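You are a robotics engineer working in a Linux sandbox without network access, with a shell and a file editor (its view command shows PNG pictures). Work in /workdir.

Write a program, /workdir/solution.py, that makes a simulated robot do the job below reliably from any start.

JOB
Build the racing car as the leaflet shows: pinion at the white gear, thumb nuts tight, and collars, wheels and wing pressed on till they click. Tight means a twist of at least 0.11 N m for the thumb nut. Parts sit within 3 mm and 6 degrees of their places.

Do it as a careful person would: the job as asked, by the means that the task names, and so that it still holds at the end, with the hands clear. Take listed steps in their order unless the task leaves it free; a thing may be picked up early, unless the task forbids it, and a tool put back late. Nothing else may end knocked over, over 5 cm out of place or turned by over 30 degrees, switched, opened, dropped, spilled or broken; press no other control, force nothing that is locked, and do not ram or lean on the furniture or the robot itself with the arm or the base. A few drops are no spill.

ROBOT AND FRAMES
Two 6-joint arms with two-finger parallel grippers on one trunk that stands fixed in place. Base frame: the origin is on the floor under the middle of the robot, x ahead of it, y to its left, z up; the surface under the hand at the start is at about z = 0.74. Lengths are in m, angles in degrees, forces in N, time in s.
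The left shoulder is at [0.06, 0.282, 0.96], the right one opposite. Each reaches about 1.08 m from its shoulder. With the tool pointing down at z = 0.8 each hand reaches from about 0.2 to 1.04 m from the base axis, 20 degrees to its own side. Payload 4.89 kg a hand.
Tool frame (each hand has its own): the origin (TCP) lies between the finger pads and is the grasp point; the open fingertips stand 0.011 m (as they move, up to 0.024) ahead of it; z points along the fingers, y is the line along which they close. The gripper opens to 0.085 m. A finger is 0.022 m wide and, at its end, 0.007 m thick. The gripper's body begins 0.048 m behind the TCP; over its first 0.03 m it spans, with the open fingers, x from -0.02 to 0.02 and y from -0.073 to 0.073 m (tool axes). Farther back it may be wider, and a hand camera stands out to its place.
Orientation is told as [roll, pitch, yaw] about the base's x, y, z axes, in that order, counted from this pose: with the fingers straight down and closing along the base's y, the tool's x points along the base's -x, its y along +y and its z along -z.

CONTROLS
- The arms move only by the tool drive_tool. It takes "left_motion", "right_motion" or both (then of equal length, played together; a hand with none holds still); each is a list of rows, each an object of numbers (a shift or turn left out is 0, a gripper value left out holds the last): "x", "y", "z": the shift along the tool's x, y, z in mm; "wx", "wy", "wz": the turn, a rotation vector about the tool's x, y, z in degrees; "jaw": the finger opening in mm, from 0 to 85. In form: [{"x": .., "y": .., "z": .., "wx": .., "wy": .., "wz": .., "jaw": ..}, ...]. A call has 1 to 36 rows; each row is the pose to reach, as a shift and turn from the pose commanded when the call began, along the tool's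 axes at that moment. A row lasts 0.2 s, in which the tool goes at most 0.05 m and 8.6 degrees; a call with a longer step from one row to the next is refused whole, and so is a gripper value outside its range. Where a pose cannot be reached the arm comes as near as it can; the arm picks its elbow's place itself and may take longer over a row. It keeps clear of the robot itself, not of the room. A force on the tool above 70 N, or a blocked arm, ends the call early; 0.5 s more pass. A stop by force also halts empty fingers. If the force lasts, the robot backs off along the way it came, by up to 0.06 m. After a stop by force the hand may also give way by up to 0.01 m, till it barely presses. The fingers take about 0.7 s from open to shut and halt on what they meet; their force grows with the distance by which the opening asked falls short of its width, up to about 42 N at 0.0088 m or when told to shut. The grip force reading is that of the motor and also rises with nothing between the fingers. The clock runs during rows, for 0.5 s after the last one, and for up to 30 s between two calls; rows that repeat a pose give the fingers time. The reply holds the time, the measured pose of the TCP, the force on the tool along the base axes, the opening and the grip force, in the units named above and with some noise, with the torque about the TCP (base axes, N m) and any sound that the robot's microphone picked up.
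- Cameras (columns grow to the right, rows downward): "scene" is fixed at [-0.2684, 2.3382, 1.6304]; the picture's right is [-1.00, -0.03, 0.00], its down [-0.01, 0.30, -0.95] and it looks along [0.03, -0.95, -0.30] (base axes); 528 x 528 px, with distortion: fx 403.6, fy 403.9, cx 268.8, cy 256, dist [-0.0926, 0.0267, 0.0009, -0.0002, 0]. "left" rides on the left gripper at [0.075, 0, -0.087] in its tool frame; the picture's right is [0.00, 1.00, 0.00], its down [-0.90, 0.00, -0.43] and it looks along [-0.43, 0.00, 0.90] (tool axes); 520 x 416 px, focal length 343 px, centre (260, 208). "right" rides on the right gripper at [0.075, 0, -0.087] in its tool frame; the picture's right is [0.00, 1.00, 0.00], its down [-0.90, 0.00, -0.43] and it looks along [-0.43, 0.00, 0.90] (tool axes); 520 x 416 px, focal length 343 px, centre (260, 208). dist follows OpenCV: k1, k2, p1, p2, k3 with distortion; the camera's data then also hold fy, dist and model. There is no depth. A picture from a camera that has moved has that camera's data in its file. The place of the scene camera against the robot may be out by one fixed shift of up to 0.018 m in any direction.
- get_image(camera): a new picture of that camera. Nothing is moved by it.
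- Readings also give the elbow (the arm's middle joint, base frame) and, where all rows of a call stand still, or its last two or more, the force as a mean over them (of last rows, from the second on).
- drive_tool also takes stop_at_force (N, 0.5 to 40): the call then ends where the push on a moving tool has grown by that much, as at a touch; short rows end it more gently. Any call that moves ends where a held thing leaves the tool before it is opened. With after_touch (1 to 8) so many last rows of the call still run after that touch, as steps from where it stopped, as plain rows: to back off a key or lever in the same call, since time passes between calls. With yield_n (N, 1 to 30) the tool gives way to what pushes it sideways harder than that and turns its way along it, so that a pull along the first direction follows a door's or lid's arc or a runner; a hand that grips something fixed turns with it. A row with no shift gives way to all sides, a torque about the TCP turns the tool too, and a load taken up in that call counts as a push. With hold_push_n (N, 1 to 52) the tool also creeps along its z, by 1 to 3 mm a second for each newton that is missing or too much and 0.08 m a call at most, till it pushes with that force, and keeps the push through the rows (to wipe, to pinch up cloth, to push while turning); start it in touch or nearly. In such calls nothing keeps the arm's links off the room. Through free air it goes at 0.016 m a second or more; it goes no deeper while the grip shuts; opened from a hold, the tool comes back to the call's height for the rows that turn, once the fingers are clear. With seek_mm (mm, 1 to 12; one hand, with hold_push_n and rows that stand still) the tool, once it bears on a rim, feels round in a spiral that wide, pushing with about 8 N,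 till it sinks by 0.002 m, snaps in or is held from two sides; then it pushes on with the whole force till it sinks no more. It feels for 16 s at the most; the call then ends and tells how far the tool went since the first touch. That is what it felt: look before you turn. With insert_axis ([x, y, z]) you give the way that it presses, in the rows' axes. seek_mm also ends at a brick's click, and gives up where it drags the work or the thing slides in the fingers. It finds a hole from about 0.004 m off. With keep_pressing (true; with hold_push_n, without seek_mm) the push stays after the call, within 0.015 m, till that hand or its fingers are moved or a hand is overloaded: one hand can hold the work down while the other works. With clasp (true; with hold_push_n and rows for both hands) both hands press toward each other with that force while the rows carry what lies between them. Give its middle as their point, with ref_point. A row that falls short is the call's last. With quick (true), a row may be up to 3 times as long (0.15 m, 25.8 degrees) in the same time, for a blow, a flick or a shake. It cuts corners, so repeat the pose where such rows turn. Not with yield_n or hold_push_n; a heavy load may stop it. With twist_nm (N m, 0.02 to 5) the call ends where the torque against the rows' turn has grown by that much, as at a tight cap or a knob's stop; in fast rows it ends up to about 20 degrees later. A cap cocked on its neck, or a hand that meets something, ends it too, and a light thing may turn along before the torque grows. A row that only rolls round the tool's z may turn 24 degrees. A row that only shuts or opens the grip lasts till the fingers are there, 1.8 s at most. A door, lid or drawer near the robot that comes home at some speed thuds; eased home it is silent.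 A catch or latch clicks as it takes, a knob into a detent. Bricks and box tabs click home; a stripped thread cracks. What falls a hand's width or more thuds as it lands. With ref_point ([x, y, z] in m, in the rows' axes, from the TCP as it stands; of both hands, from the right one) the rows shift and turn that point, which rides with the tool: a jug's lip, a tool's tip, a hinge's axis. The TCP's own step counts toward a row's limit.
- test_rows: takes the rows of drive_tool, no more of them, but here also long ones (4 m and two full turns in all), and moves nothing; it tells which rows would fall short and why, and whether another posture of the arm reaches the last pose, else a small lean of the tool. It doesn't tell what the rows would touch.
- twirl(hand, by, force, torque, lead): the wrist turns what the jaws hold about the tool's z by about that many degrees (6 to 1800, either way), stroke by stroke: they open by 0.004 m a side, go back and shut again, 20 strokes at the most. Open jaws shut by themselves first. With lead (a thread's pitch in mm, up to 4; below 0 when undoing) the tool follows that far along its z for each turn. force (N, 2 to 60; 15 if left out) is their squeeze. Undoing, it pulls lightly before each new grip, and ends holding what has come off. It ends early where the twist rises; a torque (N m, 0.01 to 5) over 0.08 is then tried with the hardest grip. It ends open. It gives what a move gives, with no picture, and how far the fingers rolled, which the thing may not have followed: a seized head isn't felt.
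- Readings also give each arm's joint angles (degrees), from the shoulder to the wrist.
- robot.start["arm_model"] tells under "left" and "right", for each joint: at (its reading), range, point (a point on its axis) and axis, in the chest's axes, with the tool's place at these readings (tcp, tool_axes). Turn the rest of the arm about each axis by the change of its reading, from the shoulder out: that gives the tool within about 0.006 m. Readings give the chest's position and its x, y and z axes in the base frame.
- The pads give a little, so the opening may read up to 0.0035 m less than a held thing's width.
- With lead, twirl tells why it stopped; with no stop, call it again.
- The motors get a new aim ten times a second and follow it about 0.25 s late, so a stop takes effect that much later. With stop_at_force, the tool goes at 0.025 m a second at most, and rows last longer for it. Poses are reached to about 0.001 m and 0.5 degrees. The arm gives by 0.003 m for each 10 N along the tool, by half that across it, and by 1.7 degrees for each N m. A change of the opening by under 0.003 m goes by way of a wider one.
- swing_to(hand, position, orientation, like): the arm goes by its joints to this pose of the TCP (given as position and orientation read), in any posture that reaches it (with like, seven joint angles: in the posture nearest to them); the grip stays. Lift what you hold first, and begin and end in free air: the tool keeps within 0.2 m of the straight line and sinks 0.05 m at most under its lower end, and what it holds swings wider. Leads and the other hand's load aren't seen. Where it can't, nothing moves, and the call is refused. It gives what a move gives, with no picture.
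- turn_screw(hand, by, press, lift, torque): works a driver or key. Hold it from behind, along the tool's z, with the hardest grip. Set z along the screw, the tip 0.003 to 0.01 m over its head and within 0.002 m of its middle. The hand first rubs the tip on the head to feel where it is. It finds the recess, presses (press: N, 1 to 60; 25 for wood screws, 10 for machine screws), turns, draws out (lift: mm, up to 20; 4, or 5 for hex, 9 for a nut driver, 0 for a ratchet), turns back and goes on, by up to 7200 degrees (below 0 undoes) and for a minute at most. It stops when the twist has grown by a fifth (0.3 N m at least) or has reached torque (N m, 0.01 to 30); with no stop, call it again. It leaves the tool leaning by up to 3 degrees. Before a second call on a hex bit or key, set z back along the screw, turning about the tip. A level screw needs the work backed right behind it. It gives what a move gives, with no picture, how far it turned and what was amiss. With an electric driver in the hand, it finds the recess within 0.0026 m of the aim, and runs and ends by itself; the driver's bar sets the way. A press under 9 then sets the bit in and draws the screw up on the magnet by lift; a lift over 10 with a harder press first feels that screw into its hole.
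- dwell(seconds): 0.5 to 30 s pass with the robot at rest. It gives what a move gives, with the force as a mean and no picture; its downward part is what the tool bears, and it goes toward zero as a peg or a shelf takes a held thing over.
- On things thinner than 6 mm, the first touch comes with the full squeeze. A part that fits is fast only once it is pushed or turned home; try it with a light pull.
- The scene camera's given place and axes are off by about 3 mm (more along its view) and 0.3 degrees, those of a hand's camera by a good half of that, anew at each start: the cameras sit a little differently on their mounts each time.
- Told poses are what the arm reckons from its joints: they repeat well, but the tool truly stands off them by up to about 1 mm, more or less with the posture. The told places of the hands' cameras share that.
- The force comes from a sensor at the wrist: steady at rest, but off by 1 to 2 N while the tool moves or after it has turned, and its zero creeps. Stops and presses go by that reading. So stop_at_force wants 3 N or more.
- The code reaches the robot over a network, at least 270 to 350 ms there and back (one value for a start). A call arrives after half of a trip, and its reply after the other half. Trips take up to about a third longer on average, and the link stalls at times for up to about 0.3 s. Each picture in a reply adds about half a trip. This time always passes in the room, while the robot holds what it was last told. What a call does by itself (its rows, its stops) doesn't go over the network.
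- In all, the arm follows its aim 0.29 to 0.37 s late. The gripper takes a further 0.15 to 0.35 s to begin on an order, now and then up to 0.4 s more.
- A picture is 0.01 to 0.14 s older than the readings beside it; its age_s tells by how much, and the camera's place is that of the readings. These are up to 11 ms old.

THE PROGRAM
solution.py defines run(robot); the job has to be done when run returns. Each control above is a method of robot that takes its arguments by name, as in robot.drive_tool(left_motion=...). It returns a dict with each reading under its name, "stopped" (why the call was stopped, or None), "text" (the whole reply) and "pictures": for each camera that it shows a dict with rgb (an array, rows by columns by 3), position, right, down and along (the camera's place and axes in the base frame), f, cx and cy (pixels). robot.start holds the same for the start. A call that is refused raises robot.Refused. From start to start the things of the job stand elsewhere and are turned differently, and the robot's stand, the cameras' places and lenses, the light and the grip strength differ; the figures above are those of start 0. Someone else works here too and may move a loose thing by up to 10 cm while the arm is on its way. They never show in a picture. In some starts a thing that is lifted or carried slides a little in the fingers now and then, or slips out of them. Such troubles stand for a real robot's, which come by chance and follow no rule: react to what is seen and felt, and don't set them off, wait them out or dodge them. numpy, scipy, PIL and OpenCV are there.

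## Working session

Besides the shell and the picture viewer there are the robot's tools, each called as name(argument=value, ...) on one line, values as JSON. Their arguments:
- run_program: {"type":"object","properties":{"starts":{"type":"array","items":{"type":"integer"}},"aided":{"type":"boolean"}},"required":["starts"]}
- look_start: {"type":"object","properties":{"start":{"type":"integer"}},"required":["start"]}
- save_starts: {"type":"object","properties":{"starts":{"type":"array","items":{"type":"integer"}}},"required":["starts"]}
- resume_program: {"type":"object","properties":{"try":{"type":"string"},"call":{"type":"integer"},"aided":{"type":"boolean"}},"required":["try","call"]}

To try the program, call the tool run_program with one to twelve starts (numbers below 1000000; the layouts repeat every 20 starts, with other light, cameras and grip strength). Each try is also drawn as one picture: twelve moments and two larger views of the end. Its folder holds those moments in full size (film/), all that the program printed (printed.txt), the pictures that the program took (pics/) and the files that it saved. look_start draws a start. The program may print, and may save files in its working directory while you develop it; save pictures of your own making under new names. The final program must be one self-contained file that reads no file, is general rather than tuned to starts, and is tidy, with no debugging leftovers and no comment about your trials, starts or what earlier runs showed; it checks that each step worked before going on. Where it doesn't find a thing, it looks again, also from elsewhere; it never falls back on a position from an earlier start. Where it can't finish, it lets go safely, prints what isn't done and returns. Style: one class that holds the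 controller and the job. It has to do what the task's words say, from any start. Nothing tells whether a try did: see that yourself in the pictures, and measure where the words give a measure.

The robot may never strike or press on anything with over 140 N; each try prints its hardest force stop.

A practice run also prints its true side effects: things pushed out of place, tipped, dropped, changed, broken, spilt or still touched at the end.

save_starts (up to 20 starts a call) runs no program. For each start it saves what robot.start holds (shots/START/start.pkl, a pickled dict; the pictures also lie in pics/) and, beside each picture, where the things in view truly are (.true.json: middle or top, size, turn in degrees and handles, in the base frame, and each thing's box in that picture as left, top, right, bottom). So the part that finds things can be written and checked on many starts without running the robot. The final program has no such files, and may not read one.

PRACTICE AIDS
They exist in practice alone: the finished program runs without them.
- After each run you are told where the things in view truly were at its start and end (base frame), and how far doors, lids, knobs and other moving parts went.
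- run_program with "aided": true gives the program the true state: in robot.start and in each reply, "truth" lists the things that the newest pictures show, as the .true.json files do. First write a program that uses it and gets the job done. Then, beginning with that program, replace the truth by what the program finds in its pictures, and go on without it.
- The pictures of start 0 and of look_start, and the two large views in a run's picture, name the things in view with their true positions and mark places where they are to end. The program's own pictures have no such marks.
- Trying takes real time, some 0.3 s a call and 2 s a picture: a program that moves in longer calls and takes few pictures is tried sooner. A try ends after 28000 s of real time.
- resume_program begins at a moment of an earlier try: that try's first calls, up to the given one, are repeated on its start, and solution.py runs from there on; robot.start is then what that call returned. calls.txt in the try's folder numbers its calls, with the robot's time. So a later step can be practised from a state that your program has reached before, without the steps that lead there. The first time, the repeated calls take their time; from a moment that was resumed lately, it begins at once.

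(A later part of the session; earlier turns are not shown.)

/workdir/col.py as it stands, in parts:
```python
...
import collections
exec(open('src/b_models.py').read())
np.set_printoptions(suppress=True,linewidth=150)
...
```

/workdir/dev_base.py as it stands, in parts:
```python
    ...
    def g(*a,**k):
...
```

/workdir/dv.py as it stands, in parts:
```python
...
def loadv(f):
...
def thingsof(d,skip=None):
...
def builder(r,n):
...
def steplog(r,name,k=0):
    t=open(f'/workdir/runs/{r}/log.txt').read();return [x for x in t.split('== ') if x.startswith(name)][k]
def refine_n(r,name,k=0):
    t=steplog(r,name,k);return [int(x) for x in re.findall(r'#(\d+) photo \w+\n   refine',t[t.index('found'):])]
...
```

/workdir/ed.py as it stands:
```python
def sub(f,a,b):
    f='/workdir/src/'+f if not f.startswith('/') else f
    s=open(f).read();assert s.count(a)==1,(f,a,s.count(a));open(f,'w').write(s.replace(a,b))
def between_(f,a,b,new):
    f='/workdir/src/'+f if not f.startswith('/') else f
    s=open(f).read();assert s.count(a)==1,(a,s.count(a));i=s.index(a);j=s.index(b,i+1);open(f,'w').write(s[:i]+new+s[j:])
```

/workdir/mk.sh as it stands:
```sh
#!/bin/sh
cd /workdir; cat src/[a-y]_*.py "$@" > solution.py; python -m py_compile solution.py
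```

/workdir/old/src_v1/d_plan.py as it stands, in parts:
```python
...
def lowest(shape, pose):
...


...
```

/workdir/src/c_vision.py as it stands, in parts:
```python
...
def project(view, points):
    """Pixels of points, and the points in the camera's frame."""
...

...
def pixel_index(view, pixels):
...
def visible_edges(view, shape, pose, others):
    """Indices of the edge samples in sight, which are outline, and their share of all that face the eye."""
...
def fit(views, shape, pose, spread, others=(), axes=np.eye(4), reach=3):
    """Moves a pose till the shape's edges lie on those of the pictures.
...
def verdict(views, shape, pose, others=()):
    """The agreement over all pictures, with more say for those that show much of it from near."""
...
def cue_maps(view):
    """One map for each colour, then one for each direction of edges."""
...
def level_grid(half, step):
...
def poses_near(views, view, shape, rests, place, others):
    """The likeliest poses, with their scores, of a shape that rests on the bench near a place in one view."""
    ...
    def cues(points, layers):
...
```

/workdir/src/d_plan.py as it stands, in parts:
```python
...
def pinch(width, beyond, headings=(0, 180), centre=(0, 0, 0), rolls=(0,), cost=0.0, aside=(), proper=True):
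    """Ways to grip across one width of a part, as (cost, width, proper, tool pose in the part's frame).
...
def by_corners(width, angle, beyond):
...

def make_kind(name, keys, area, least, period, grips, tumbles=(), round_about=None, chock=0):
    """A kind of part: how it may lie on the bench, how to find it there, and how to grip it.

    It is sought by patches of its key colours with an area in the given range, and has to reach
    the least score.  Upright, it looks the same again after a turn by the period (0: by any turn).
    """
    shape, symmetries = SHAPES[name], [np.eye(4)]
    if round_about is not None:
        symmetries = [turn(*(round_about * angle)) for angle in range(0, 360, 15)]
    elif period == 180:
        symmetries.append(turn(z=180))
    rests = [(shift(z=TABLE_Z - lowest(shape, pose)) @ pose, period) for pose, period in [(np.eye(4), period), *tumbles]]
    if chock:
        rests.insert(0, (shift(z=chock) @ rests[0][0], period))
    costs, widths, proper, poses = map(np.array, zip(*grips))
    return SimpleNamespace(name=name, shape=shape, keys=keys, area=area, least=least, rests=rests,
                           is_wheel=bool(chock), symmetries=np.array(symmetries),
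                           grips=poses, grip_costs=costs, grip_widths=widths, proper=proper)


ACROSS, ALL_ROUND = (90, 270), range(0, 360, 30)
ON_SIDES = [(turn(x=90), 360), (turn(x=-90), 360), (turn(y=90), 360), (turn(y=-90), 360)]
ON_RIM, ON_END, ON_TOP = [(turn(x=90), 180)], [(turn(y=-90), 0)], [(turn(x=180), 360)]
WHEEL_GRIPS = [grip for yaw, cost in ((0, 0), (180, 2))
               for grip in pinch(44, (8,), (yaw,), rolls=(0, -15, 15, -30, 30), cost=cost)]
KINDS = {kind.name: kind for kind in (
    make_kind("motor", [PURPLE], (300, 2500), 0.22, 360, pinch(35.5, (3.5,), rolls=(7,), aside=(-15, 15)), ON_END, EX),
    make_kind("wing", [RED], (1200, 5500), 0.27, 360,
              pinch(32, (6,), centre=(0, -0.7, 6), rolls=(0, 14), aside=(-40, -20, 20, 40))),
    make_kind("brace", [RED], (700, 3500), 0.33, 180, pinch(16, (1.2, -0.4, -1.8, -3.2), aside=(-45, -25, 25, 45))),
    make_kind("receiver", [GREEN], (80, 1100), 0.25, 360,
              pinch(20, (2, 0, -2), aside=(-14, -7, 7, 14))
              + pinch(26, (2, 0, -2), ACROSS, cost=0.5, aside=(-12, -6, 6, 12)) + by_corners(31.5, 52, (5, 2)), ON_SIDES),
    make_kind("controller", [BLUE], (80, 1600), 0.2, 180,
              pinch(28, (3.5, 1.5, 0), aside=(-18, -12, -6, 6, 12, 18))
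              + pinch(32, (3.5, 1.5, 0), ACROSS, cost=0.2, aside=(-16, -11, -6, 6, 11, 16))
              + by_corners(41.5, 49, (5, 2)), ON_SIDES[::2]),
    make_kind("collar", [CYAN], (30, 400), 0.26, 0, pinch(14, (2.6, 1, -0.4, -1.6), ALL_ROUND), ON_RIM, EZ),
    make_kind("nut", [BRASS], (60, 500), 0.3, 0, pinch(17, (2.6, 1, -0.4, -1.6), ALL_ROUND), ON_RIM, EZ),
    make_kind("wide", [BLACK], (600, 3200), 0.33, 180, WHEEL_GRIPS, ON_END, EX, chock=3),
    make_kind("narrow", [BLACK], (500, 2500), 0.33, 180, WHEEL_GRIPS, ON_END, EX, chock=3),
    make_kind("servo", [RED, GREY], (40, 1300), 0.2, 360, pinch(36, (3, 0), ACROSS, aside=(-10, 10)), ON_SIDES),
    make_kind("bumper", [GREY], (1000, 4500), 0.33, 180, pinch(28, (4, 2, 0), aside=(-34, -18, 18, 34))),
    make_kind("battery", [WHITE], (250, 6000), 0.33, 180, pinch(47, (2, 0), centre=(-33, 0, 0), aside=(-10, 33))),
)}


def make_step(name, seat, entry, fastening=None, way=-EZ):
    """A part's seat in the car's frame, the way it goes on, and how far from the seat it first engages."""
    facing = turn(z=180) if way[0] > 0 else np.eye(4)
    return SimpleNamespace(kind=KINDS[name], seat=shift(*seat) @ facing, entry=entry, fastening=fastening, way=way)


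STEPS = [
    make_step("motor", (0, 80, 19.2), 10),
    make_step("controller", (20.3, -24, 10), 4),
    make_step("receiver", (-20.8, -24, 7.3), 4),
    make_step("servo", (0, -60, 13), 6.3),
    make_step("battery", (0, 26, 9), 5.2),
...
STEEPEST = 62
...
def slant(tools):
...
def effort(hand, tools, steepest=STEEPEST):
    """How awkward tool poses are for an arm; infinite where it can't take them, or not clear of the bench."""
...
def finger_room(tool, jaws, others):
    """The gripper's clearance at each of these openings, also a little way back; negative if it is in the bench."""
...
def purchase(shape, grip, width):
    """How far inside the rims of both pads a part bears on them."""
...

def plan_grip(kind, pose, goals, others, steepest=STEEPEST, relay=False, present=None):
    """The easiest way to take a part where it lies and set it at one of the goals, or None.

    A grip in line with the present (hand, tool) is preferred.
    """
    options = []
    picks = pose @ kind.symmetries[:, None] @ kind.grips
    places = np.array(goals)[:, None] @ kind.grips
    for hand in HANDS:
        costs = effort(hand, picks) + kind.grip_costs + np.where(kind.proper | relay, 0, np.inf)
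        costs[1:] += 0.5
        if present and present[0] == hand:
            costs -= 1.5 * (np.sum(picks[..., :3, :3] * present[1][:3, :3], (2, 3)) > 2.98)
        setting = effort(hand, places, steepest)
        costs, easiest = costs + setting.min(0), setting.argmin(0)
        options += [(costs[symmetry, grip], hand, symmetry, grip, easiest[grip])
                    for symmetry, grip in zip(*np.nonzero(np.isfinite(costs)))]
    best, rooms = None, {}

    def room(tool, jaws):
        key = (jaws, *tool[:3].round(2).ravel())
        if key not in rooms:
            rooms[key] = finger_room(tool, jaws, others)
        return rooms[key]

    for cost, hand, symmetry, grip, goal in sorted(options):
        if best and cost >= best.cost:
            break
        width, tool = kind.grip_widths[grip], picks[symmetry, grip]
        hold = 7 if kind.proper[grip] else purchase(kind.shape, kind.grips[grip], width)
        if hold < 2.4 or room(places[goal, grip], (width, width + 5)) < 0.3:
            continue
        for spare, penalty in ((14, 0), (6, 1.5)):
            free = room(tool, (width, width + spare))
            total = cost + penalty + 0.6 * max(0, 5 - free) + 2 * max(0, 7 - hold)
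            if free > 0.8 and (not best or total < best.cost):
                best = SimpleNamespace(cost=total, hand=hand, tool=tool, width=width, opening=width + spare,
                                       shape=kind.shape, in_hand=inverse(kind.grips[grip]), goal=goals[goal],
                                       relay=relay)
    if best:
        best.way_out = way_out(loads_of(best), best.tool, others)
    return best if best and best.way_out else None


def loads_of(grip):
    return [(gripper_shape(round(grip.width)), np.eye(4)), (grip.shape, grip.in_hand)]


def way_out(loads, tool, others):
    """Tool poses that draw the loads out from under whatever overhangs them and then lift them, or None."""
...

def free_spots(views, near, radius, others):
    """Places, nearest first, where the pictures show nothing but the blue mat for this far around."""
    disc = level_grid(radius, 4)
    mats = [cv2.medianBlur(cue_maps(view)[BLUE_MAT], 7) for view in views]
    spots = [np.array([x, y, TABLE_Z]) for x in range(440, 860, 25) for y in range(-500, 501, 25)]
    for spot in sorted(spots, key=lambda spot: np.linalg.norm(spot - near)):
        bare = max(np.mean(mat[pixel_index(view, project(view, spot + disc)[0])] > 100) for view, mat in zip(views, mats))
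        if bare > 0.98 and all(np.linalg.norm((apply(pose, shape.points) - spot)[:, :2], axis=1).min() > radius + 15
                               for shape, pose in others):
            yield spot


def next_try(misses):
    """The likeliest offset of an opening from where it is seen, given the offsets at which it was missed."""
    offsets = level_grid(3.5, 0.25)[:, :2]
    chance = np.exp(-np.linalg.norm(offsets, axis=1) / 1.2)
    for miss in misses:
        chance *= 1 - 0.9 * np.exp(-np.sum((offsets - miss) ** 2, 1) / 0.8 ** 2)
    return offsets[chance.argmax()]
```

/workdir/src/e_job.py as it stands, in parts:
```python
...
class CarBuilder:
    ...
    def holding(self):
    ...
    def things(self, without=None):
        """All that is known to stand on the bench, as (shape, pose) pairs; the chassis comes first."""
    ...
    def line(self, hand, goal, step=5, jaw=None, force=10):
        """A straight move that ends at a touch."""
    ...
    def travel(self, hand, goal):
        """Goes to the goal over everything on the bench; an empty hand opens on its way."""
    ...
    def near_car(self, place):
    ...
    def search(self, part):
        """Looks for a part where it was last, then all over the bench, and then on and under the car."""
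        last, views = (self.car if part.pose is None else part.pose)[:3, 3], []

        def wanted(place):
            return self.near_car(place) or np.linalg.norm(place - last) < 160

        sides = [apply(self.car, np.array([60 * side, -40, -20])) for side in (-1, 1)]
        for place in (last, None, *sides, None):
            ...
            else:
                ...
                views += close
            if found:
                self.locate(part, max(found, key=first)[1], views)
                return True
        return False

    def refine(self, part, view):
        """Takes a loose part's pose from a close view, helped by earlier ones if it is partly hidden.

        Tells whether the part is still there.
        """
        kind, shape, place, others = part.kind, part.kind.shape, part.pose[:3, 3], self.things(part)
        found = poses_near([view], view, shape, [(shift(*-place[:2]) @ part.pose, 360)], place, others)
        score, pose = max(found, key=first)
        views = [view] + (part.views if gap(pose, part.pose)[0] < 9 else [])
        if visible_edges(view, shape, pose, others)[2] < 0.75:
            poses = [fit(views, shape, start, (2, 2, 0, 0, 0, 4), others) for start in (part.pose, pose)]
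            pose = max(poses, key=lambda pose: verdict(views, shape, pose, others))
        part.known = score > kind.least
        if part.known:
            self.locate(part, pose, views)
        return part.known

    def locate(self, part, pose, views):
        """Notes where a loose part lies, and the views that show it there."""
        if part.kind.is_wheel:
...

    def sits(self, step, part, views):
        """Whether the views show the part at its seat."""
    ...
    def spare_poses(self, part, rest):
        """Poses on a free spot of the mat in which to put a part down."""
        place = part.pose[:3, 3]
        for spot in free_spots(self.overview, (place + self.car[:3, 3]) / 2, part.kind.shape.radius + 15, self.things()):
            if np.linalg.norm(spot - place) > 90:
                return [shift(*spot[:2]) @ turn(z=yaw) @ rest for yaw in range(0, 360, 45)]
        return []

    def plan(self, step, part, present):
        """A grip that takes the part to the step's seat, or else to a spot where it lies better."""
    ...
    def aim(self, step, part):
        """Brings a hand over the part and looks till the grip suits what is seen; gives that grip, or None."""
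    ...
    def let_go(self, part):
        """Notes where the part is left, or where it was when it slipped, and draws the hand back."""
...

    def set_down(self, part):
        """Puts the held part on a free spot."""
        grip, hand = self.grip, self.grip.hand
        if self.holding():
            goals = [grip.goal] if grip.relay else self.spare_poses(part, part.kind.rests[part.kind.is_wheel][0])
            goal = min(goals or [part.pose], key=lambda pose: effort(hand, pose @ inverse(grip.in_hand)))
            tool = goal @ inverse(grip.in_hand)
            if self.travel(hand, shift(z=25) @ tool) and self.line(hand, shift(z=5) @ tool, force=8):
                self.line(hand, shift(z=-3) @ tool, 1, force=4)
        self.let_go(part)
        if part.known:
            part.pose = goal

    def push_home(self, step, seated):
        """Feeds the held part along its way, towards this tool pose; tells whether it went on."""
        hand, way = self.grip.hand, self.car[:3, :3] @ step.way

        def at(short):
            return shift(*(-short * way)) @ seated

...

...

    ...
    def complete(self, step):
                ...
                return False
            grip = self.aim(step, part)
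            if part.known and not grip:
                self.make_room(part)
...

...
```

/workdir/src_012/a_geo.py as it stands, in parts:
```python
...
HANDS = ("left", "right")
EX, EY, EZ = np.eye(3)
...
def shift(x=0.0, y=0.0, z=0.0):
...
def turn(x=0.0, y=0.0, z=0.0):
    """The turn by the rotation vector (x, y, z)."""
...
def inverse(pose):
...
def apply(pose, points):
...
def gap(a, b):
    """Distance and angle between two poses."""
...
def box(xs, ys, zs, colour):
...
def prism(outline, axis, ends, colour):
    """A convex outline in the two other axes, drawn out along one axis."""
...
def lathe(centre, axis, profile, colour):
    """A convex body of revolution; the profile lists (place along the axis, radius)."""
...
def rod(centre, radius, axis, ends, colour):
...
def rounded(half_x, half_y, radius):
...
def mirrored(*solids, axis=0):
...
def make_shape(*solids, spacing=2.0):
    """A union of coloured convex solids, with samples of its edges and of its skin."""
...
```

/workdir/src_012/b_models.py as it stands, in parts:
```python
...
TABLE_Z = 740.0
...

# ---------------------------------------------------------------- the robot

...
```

View /workdir/o.png

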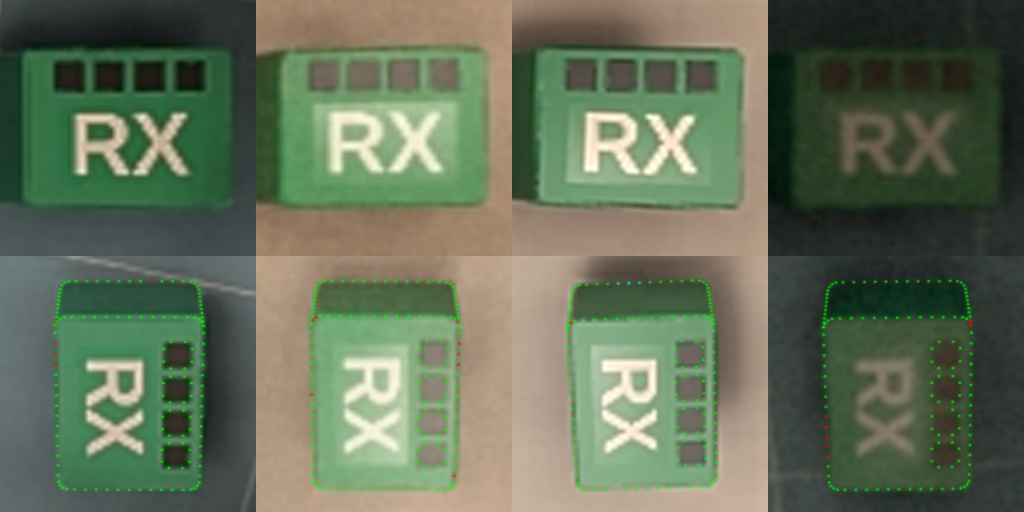

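```bash
cd /workdir && python - <<'E'
from ed import *
between_('b_models.py','STAND = ','# ---------------------------------------------------------------- the robot','''STAND = make_shape(box((-62, 62), (-29, 81), (-28, -24), WHITE), box((-52, 52), (-11, 63), (-24, -2), WHITE), spacing=8.0)
LEAFLETS = make_shape(*[prism([(168, -28), (325, 244), (355, 244), (390, -28)], 0, ends, WHITE)
                        for ends in ((-236, 236), (490, 700))], spacing=12.0)
CHOCK = make_shape(box((-24, 24), (-16, 16), (-25, -19), WHITE), spacing=4.0)


def wheel_shape(half):
    return make_shape(lathe((0, 0), 0, [(-half, 20.4), (1.5 - half, 21.9), (half - 1.5, 21.9), (half, 20.4)], BLACK),
                      rod((0, 0), 17.6, 0, (-half - 0.1, half + 0.1), YELLOW))


SHAPES = dict(
    motor=make_shape(
        *mirrored(rod((0, 0), 17.6, 0, (17.5, 24), BLACK)),
        rod((0, 0), 17.6, 0, (-17.5, 17.5), PURPLE),
        rod((0, 0), 6.7, 0, (29.4, 35.4), BRASS)),
    controller=make_shape(
        prism(rounded(16, 14, 1.5), 2, (-10, 3), BLUE),
        prism(rounded(12.5, 12.5, 2), 2, (3, 10.2), BLACK), spacing=1.5),
    receiver=make_shape(
        prism(rounded(12.9, 9.9, 1.5), 2, (-7.3, 7.3), GREEN),
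        box((-6.7, 7), (-5.7, 1.8), (7, 7.4), ANY),
        *[box((x - 1.9, x + 1.9), (4.6, 8.4), (7, 7.4), ANY) for x in (-7.5, -2.5, 2.5, 7.5)], spacing=1.5),
    servo=make_shape(
        box((-17.6, 17.6), (-7.6, 7.6), (-13, -5.6), BLACK),
        box((-17.6, 17.6), (-7.6, 7.6), (-5.6, 6), RED),
        box((-17.6, 17.6), (-7.6, 7.6), (6, 12.9), BLACK),
        prism(np.add(rounded(4, 9.1, 3.5), (8.8, -4.8)), 2, (15.3, 17.5), WHITE), spacing=1.5),
    battery=make_shape(
        prism(rounded(46.6, 23.6, 2.5), 2, (-9, 8.9), ANY),
        prism(rounded(46.4, 23.4, 2.5), 2, (8, 9), WHITE)),
    brace=make_shape(
        prism(rounded(64, 8, 5.2), 2, (-2.5, 2.3), RED),
        prism(rounded(21.9, 6.9, 2.5), 2, (2.3, 8.5), RED),
        *mirrored(rod((55, 0), 3, 2, (-2.6, 2.4), ANY))),
    nut=make_shape(rod((0, 0), 8.15, 2, (-5, 5), BRASS), rod((0, 0), 2.6, 2, (-5.1, 5.1), ANY), spacing=1.0),
    bumper=make_shape(
        prism(rounded(48, 14, 8), 2, (-7.4, 7.4), GREY),
        *mirrored(rod((22, 0), 3.5, 2, (-7.5, 7.5), BLACK))),
    collar=make_shape(rod((0, 0), 6.9, 2, (-4.1, 4.1), CYAN), rod((0, 0), 3.6, 2, (-4.2, 4.2), ANY), spacing=1.0),
    narrow=wheel_shape(12.9),
    wide=wheel_shape(18.9),
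    wing=make_shape(
        *mirrored(prism([(-17.3, -13), (17.3, -13), (17.3, 13), (13, 13), (-17.3, 7.2)], 0, (55, 57), WHITE)),
        prism([(-16, 3.5), (-16, 1.5), (3, 3), (3, 5)], 0, (-55, 55), RED),
        prism([(14.6, 10.9), (14.6, 8.9), (3, 3), (3, 5)], 0, (-55, 55), RED)),
)


''')
sub('b_models.py','(-24, -2), WHITE), spacing=8.0)','(-24, 6), WHITE), spacing=8.0)')
E
cat > t14.py <<'E'
from dv import *
for name in ('receiver','controller','servo','nut','collar'):
  out=[]
  for r in sorted(glob.glob('runs/01[023]_*')):
    r=r[5:]
    try: t=steplog(r,name)
    except IndexError: continue
    n=int(re.findall(r'#(\d+) photo \w+\n   refine',t)[0]);v=loadv(f'runs/{r}/v{n:03d}.pkl');sh=SHAPES[name]
    P=min((p[1] for p in v.d['parts'] if p[0]==name and p[2]),key=lambda P:gap(P,v.d['tool'])[0]);oth=thingsof(v.d,name)
    if gap(P,v.d['tool'])[0]>130: continue
    rests=KINDS[name].rests;s,P=max(poses_near([v],v,sh,rests[:1],P[:3,3],oth),key=first)
    o=max(poses_near([v],v,sh,rests[1:],P[:3,3],oth),key=first)[0]
    out.append([s,verdict([v],sh,P@turn(z=180),oth)/s,verdict([v],sh,P@turn(x=180),oth)/s,o/s])
  print(name);print(np.array(out).T)
E
python t14.py
```

```text
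receiver
[[0.64 0.51 0.66 0.66 0.67 0.44 0.53 0.64 0.49 0.58 0.61]
 [0.74 0.71 0.73 0.76 0.74 0.7  0.7  0.71 0.72 0.78 0.71]
 [0.93 0.87 0.92 0.97 0.91 0.93 0.81 0.89 0.92 1.03 0.84]
 [0.8  0.91 0.81 0.91 0.71 0.84 0.6  0.75 1.04 1.01 0.76]]
controller
[[0.51 0.38 0.52 0.49 0.48 0.53 0.49 0.36 0.56 0.54]
 [1.02 1.07 1.   1.   0.99 1.   1.02 0.97 1.03 0.99]
 [0.27 0.23 0.14 0.23 0.15 0.15 0.23 0.19 0.17 0.19]
 [0.52 0.64 0.38 0.43 0.39 0.46 0.53 0.38 0.46 0.44]]
servo
[[0.42 0.49 0.48 0.55 0.41 0.42 0.53 0.39 0.51 0.52 0.41]
 [0.59 0.53 0.68 0.52 0.53 0.54 0.46 0.54 0.59 0.58 0.51]
 [0.62 0.65 0.69 0.71 0.71 0.65 0.68 0.61 0.68 0.71 0.62]
 [0.34 0.31 0.39 0.27 0.46 0.43 0.26 0.29 0.4  0.3  0.31]]
nut
[[0.72 0.56 0.62 0.68 0.55 0.68 0.64 0.74 0.63 0.65]
 [1.   1.   0.97 1.01 0.99 1.   1.02 1.   1.   1.01]
 [1.03 0.99 1.02 1.04 1.03 0.99 1.02 1.   1.03 1.04]
 [0.71 0.57 0.59 0.64 0.66 0.58 0.7  0.7  0.72 0.63]]
collar
[[0.74 0.75 0.61 0.65 0.5  0.67 0.54 0.6 ]
 [1.   0.99 0.95 0.99 1.02 1.01 1.02 0.98]
 [1.   0.97 0.99 0.99 1.01 0.99 1.03 1.02]
 [0.64 0.62 0.56 0.58 0.64 0.65 0.64 0.68]]
```

```bash
cd /workdir && python - <<'E'
from ed import *
between_('d_plan.py','def make_kind','ACROSS, ALL_ROUND','''def make_kind(name, keys, area, least, period, grips, tumbles=(), round_about=None, chock=0, reversible=False):
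    """A kind of part: how it may lie on the bench, how to find it there, and how to grip it.

    It is sought by patches of its key colours with an area in the given range, and has to reach
    the least score.  Upright, it looks the same again after a turn by the period (0: by any turn).
    """
    shape, symmetries = SHAPES[name], [np.eye(4)]
    if round_about is not None:
        symmetries = [turn(*(round_about * angle)) for angle in range(0, 360, 15)]
    elif period == 180:
        symmetries.append(turn(z=180))
    rolls = [turn(x=angle) for angle in range(0, 360, 1 if round_about is EX else 180 if reversible else 360)]
    rests = [(shift(z=TABLE_Z - lowest(shape, pose)) @ pose, period) for pose, period in [(np.eye(4), period), *tumbles]]
    if chock:
        rests.insert(0, (shift(z=chock) @ rests[0][0], period))
    costs, widths, proper, poses = map(np.array, zip(*grips))
    return SimpleNamespace(name=name, shape=shape, keys=keys, area=area, least=least, rests=rests,
                           is_wheel=bool(chock), symmetries=np.array(symmetries), rolls=np.array(rolls),
                           grips=poses, grip_costs=costs, grip_widths=widths, proper=proper)


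def righted(kind, pose):
    """Of the poses in which a part looks the same, the most upright one."""
    return max(pose @ kind.rolls, key=lambda twin: twin[2, 2])


''')
between_('d_plan.py','KINDS = {','def make_step','''KINDS = {kind.name: kind for kind in (
    make_kind("motor", [PURPLE], (300, 2500), 0.22, 360, pinch(35.5, (3.5,), rolls=(7,), aside=(-15, 15)), ON_END, EX),
    make_kind("wing", [RED], (1200, 5500), 0.27, 360,
              pinch(32, (6,), centre=(0, -0.7, 6), rolls=(0, 14), aside=(-40, -20, 20, 40)), ON_SIDES[2:]),
    make_kind("brace", [RED], (700, 3500), 0.33, 180, pinch(16, (1.2, -0.4, -1.8, -3.2), aside=(-45, -25, 25, 45))),
    make_kind("receiver", [GREEN], (80, 1100), 0.27, 360,
              pinch(20, (2, 0, -2), aside=(-14, -7, 7, 14))
              + pinch(26, (2, 0, -2), ACROSS, cost=0.5, aside=(-12, -6, 6, 12))
              + by_corners(31.5, 52, (5, 2)), ON_SIDES + ON_TOP),
    make_kind("controller", [BLUE], (80, 1600), 0.2, 180,
              pinch(28, (3.5, 1.5, 0), aside=(-18, -12, -6, 6, 12, 18))
              + pinch(32, (3.5, 1.5, 0), ACROSS, cost=0.2, aside=(-16, -11, -6, 6, 11, 16))
              + by_corners(41.5, 49, (5, 2)), ON_SIDES[::2] + ON_TOP),
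    make_kind("collar", [CYAN], (30, 400), 0.26, 0, pinch(14, (2.6, 1, -0.4, -1.6), ALL_ROUND) + by_tips(14),
              ON_RIM, EZ, reversible=True),
    make_kind("nut", [BRASS], (60, 500), 0.3, 0, pinch(17, (2.6, 1, -0.4, -1.6), ALL_ROUND) + by_tips(17),
              ON_RIM, EZ, reversible=True),
    make_kind("wide", [BLACK], (600, 3200), 0.33, 180, WHEEL_GRIPS, ON_END, EX, chock=3),
    make_kind("narrow", [BLACK], (500, 2500), 0.33, 180, WHEEL_GRIPS, ON_END, EX, chock=3),
    make_kind("servo", [RED, GREY], (40, 1300), 0.2, 360, pinch(36, (3, 0, -2), ACROSS, aside=(-10, -5, 5, 10))
              + pinch(15.5, (3, 0), aside=(-12, 12), proper=False), ON_SIDES),
    make_kind("bumper", [GREY], (1000, 4500), 0.33, 180, pinch(28, (4, 2, 0), aside=(-34, -18, 18, 34)),
              reversible=True),
    make_kind("battery", [WHITE], (250, 6000), 0.33, 180, pinch(47, (2, 0), centre=(-33, 0, 0), aside=(-10, 33))),
)}


''')
sub('d_plan.py','def make_kind','''def by_tips(width):
    return pinch(width, (2.6, 1), (0,), aside=(-6, -4, 4, 6), proper=False)


def make_kind''')
between_('d_plan.py','def plan_grip','def loads_of','''def plan_grip(kind, pose, goals, others, steepest=STEEPEST, relay=False, present=None):
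    """The easiest way to take a part where it lies and set it at one of the goals, or None.

    A grip in line with the present (hand, tool) is preferred.
    """
    picks = pose @ kind.symmetries[:, None] @ kind.grips
    places = np.array(goals)[:, None] @ kind.grips
    setting = {hand: effort(hand, places, steepest) for hand in HANDS}
    options, rooms, best = [], {}, None
    for hand in HANDS:
        costs = effort(hand, picks) + kind.grip_costs + setting[hand].min(0) + np.where(kind.proper | relay, 0, np.inf)
        costs[1:] += 0.5
        if present and present[0] == hand:
            costs -= 1.5 * (np.sum(picks[..., :3, :3] * present[1][:3, :3], (2, 3)) > 2.98)
        options += [(costs[index], hand, *index) for index in zip(*np.nonzero(np.isfinite(costs)))]

    def room(tool, *jaws):
        key = (jaws, *tool[:3].round(2).ravel())
        if key not in rooms:
            rooms[key] = finger_room(tool, jaws, others)
        return rooms[key]

    for cost, hand, symmetry, grip in sorted(options):
        if best and cost >= best.cost:
            break
        width, tool, efforts = kind.grip_widths[grip], picks[symmetry, grip], setting[hand][:, grip]
        hold = 7 if kind.proper[grip] else purchase(kind.shape, kind.grips[grip], width)
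        if hold < 2.4 or room(tool, width, width + 6) < 0.8:
            continue
        goal = next((goals[index] for index in np.argsort(efforts)
                     if np.isfinite(efforts[index]) and room(places[index, grip], width, width + 5) > 0.3), None)
        for spare, penalty in ((14, 0), (6, 1.5)):
            free = room(tool, width, width + spare)
            total = cost + penalty + 0.6 * max(0, 5 - free) + 2 * max(0, 7 - hold)
            if goal is not None and free > 0.8 and (not best or total < best.cost):
                best = SimpleNamespace(cost=total, hand=hand, tool=tool, width=width, opening=width + spare,
                                       shape=kind.shape, in_hand=inverse(kind.grips[grip]), goal=goal, relay=relay)
    if best:
        best.way_out = way_out(loads_of(best), best.tool, others)
    return best if best and best.way_out else None


''')
between_('d_plan.py','def free_spots','def next_try','''def free_spots(views, near, radius, others):
    """Places, nearest first, where the pictures show nothing but the blue mat or the bench for this far around."""
    disc = level_grid(radius, 4)
    grounds = [cv2.medianBlur(cue_maps(view)[[BENCH, BLUE_MAT]].max(0), 9) for view in views]
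    spots = [np.array([x, y, TABLE_Z]) for x in range(415, 860, 25) for y in range(-500, 501, 25)]
    for spot in sorted(spots, key=lambda spot: np.linalg.norm(spot - near)):
        bare = np.max([cues[pixel_index(view, project(view, spot + disc)[0])] for view, cues in zip(views, grounds)], 0)
        if np.mean(bare > 120) > 0.99 and all(
                np.linalg.norm((apply(pose, shape.points) - spot)[:, :2], axis=1).min() > radius + 15
                for shape, pose in others):
            yield spot


''')
sub('e_job.py','''            if found:
                self.locate(part, max(found, key=first)[1], views)
''','''            if found:
                found = [(score, righted(part.kind, pose)) for score, pose in found]
                self.locate(part, max(found, key=lambda pair: pair[0] * (1.15 if pair[1][2, 2] > 0.7 else 1))[1], views)
''')
between_('e_job.py','    def refine','    def locate','''    def refine(self, part, view):
        """Takes a loose part's pose from a close view, helped by earlier ones; tells whether it is still there."""
        shape, place, others = part.kind.shape, part.pose[:3, 3], self.things(part)
        found = poses_near([view], view, shape, [(shift(*-place[:2]) @ part.pose, 360)], place, others)
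        score, pose = max(found, key=first)
        views = [view]
        if gap(pose, part.pose)[0] < 9:
            views += part.views
            best = views if visible_edges(view, shape, pose, others)[2] < 0.75 else [view]
            poses = [fit(best, shape, start, (2, 2, 0, 0, 0, 4), others) for start in (pose, part.pose)]
            if verdict([view], shape, poses[1], others) > 0.85 * score:
                poses.sort(key=lambda pose: -verdict(views, shape, pose, others))
            pose = poses[0]
        part.known = score > part.kind.least
        if part.known:
            self.locate(part, pose, views)
        return part.known

''')
sub('e_job.py','''        for spot in free_spots(self.overview, (place + self.car[:3, 3]) / 2, part.kind.shape.radius + 15, self.things()):
            if np.linalg.norm(spot - place) > 90:
                return [shift(*spot[:2]) @ turn(z=yaw) @ rest for yaw in range(0, 360, 45)]
        return []''','''        spots = [place]
        for spot in free_spots(self.overview, (place + self.car[:3, 3]) / 2, part.kind.shape.radius + 15,
                               self.things() + self.chocks):
            if self.near_car(spot) and all(np.linalg.norm(spot - other) > 90 for other in spots):
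                spots.append(spot)
            if len(spots) > 2:
                break
        return [shift(*spot[:2]) @ turn(z=yaw) @ rest for spot in spots[1:] for yaw in range(0, 360, 45)]''')
sub('e_job.py','"""Poses on a free spot of the mat in which','"""Poses on free spots of the bench in which')
between_('e_job.py','    def set_down','    def push_home','''    def set_down(self, part):
        """Puts the held part on a free spot."""
        grip, hand, others = self.grip, self.grip.hand, self.things() + self.chocks

        def trouble(pose):
            tool = pose @ inverse(grip.in_hand)
            return effort(hand, tool) - finger_room(tool, (grip.width, grip.width + 5), others)

        if self.holding():
            goals = [grip.goal] if grip.relay else self.spare_poses(part, part.kind.rests[part.kind.is_wheel][0])
            goal = min(goals or [part.pose], key=trouble)
            tool = goal @ inverse(grip.in_hand)
            if self.travel(hand, shift(z=25) @ tool) and self.line(hand, shift(z=5) @ tool, force=8):
                self.line(hand, shift(z=-9) @ tool, 1, force=4)
        self.let_go(part)
        if part.known:
            part.pose = goal

''')
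E
cat > t13.py <<'E'
from dv import *
L=((100,'receiver'),(107,'receiver'),(109,'receiver'),(100,'nut'),(100,'collar'),(103,'motor'),(107,'battery'),(107,'brace'),(109,'brace'),(103,'bumper'),(107,'bumper'),(109,'bumper'),(100,'wing'),(107,'wing'),(109,'wing'),(107,'nut'))
for s,name in L[int(sys.argv[1])::2]:
    r=f'013_start{s}';b,v=builder(r,refine_n(r,name)[1 if (s,name) in((107,'receiver'),(100,'nut'),(107,'nut')) else 0]);p=min([p for p in b.parts if p.kind.name==name],key=lambda p:gap(p.pose,v.d['tool'])[0]);k=p.kind
    p.pose=righted(k,p.pose);t0=time.time();g=b.plan([s for s in STEPS if s.kind is k][0],p,None)
    L_=inverse(b.car)@p.pose
    print(s,name,L_[:3,3].round(),'up',L_[:3,2],'spare',len(b.spare_poses(p,k.rests[0][0])),g and (round(g.cost),g.relay,round(slant(g.tool)),g.in_hand[:3,3],g.goal[2,:3]),round(time.time()-t0),flush=True)
E
(python t13.py 0 > a.txt 2>&1 &) ; python t13.py 1; sleep 20; cat a.txt
```

```text
107 receiver [-240. -111.  -18.] up [ 1.  0. -0.] spare 16 None 2
100 nut [110. -11. -20.] up [0. 1. 0.] spare 16 None 2
103 motor [ 1. 80. 19.] up [ 0. -0.  1.] spare 16 None 4
107 brace [89. 75. -5.] up [-0.01 -0.4  -0.92] spare 16 None 1
103 bumper [  -0. -123.   39.] up [-0.   -0.29  0.96] spare 16 (6, False, 17, array([-0.  ,  0.  , 19.94]), array([-0., -0.,  1.])) 1
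109 bumper [ -53. -129.    8.] up [-0.75  0.59  0.3 ] spare 16 None 2
107 wing [-27. 151. -17.] up [-0.04 -0.21 -0.98] spare 16 None 2
107 nut [235. 163. -20.] up [ 0.17 -0.99 -0.  ] spare 16 None 2
100 receiver [-177.  -27.  -18.] up [-0.27  0.96  0.  ] spare 16 (18, True, 45, array([-4.24,  0.  , 28.31]), array([0., 0., 1.])) 1
109 receiver [-23. -17.  13.] up [0.65 0.72 0.24] spare 16 (25, True, 40, array([-9.46,  0.  , 31.46]), array([0., 0., 1.])) 4
100 collar [ -16. -101.   11.] up [-0.39  0.44  0.81] spare 16 None 19
107 battery [39. 17. 25.] up [-0.5  -0.77  0.4 ] spare 16 None 1
109 brace [ 63. -10.   4.] up [-0.03 -0.88  0.48] spare 16 None 3
107 bumper [ -21. -111.   17.] up [ 0. -1.  0.] spare 16 None 1
100 wing [ -5. 146. -12.] up [ 0.23 -0.58 -0.78] spare 16 None 2
109 wing [-1. 58. 31.] up [ 0.    0.82 -0.57] spare 16 None 2
```

```bash
cd /workdir && python - <<'E'
from ed import *
sub('d_plan.py','places = np.array(goals)[:, None] @ kind.grips','places = shift(z=5 * relay) @ np.array(goals)[:, None] @ kind.grips')
between_('d_plan.py','def by_tips','def make_kind','')
sub('d_plan.py',' + by_tips(14),\n',',\n');sub('d_plan.py',' + by_tips(17),\n',',\n')
sub('e_job.py','''            grip = self.aim(step, part)
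            if part.known and not grip:''','''            if not step.fastening and gap(part.pose, seat)[0] < 2 and self.sits(step, part, part.views):
                part.step = step
                return True
            grip = self.aim(step, part)
            if part.known and not grip:''')
E
sed -i 's/^L=.*/L=((107,"receiver"),(100,"nut"),(107,"nut"),(100,"receiver"))/' t13.py; (python t13.py 0 > a.txt 2>&1 &) ; python t13.py 1; sleep 3; cat a.txt
```

```text
100 nut [110. -11. -20.] up [0. 1. 0.] spare 16 None 1
100 receiver [-177.  -27.  -18.] up [-0.27  0.96  0.  ] spare 16 (17, True, 45, array([-4.24,  0.  , 26.31]), array([0., 0., 1.])) 1
107 receiver [-240. -111.  -18.] up [ 1.  0. -0.] spare 16 (20, True, 30, array([ 3.  , -0.  , 27.27]), array([0., 0., 1.])) 2
107 nut [235. 163. -20.] up [ 0.17 -0.99 -0.  ] spare 16 (17, True, 38, array([-0.  ,  0.  , 21.85]), array([0., 0., 1.])) 1
```

```bash
cd /workdir && python - <<'E'
from ed import *
sub('d_plan.py','''    rolls = [turn(x=angle)''','''    if reversible:
        symmetries += [turn(x=180) @ symmetry for symmetry in symmetries]
    rolls = [turn(x=angle)''')
E
python t13.py 1; ./mk.sh dev_base.py; python -m pyflakes solution.py 2>/dev/null | head; cp -r src src_014
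```

```text
100 nut [110. -11. -20.] up [0. 1. 0.] spare 16 (17, True, 30, array([ 0.  ,  0.  , 21.85]), array([0., 0., 1.])) 1
100 receiver [-177.  -27.  -18.] up [-0.27  0.96  0.  ] spare 16 (17, True, 45, array([-4.24,  0.  , 26.31]), array([0., 0., 1.])) 1
```

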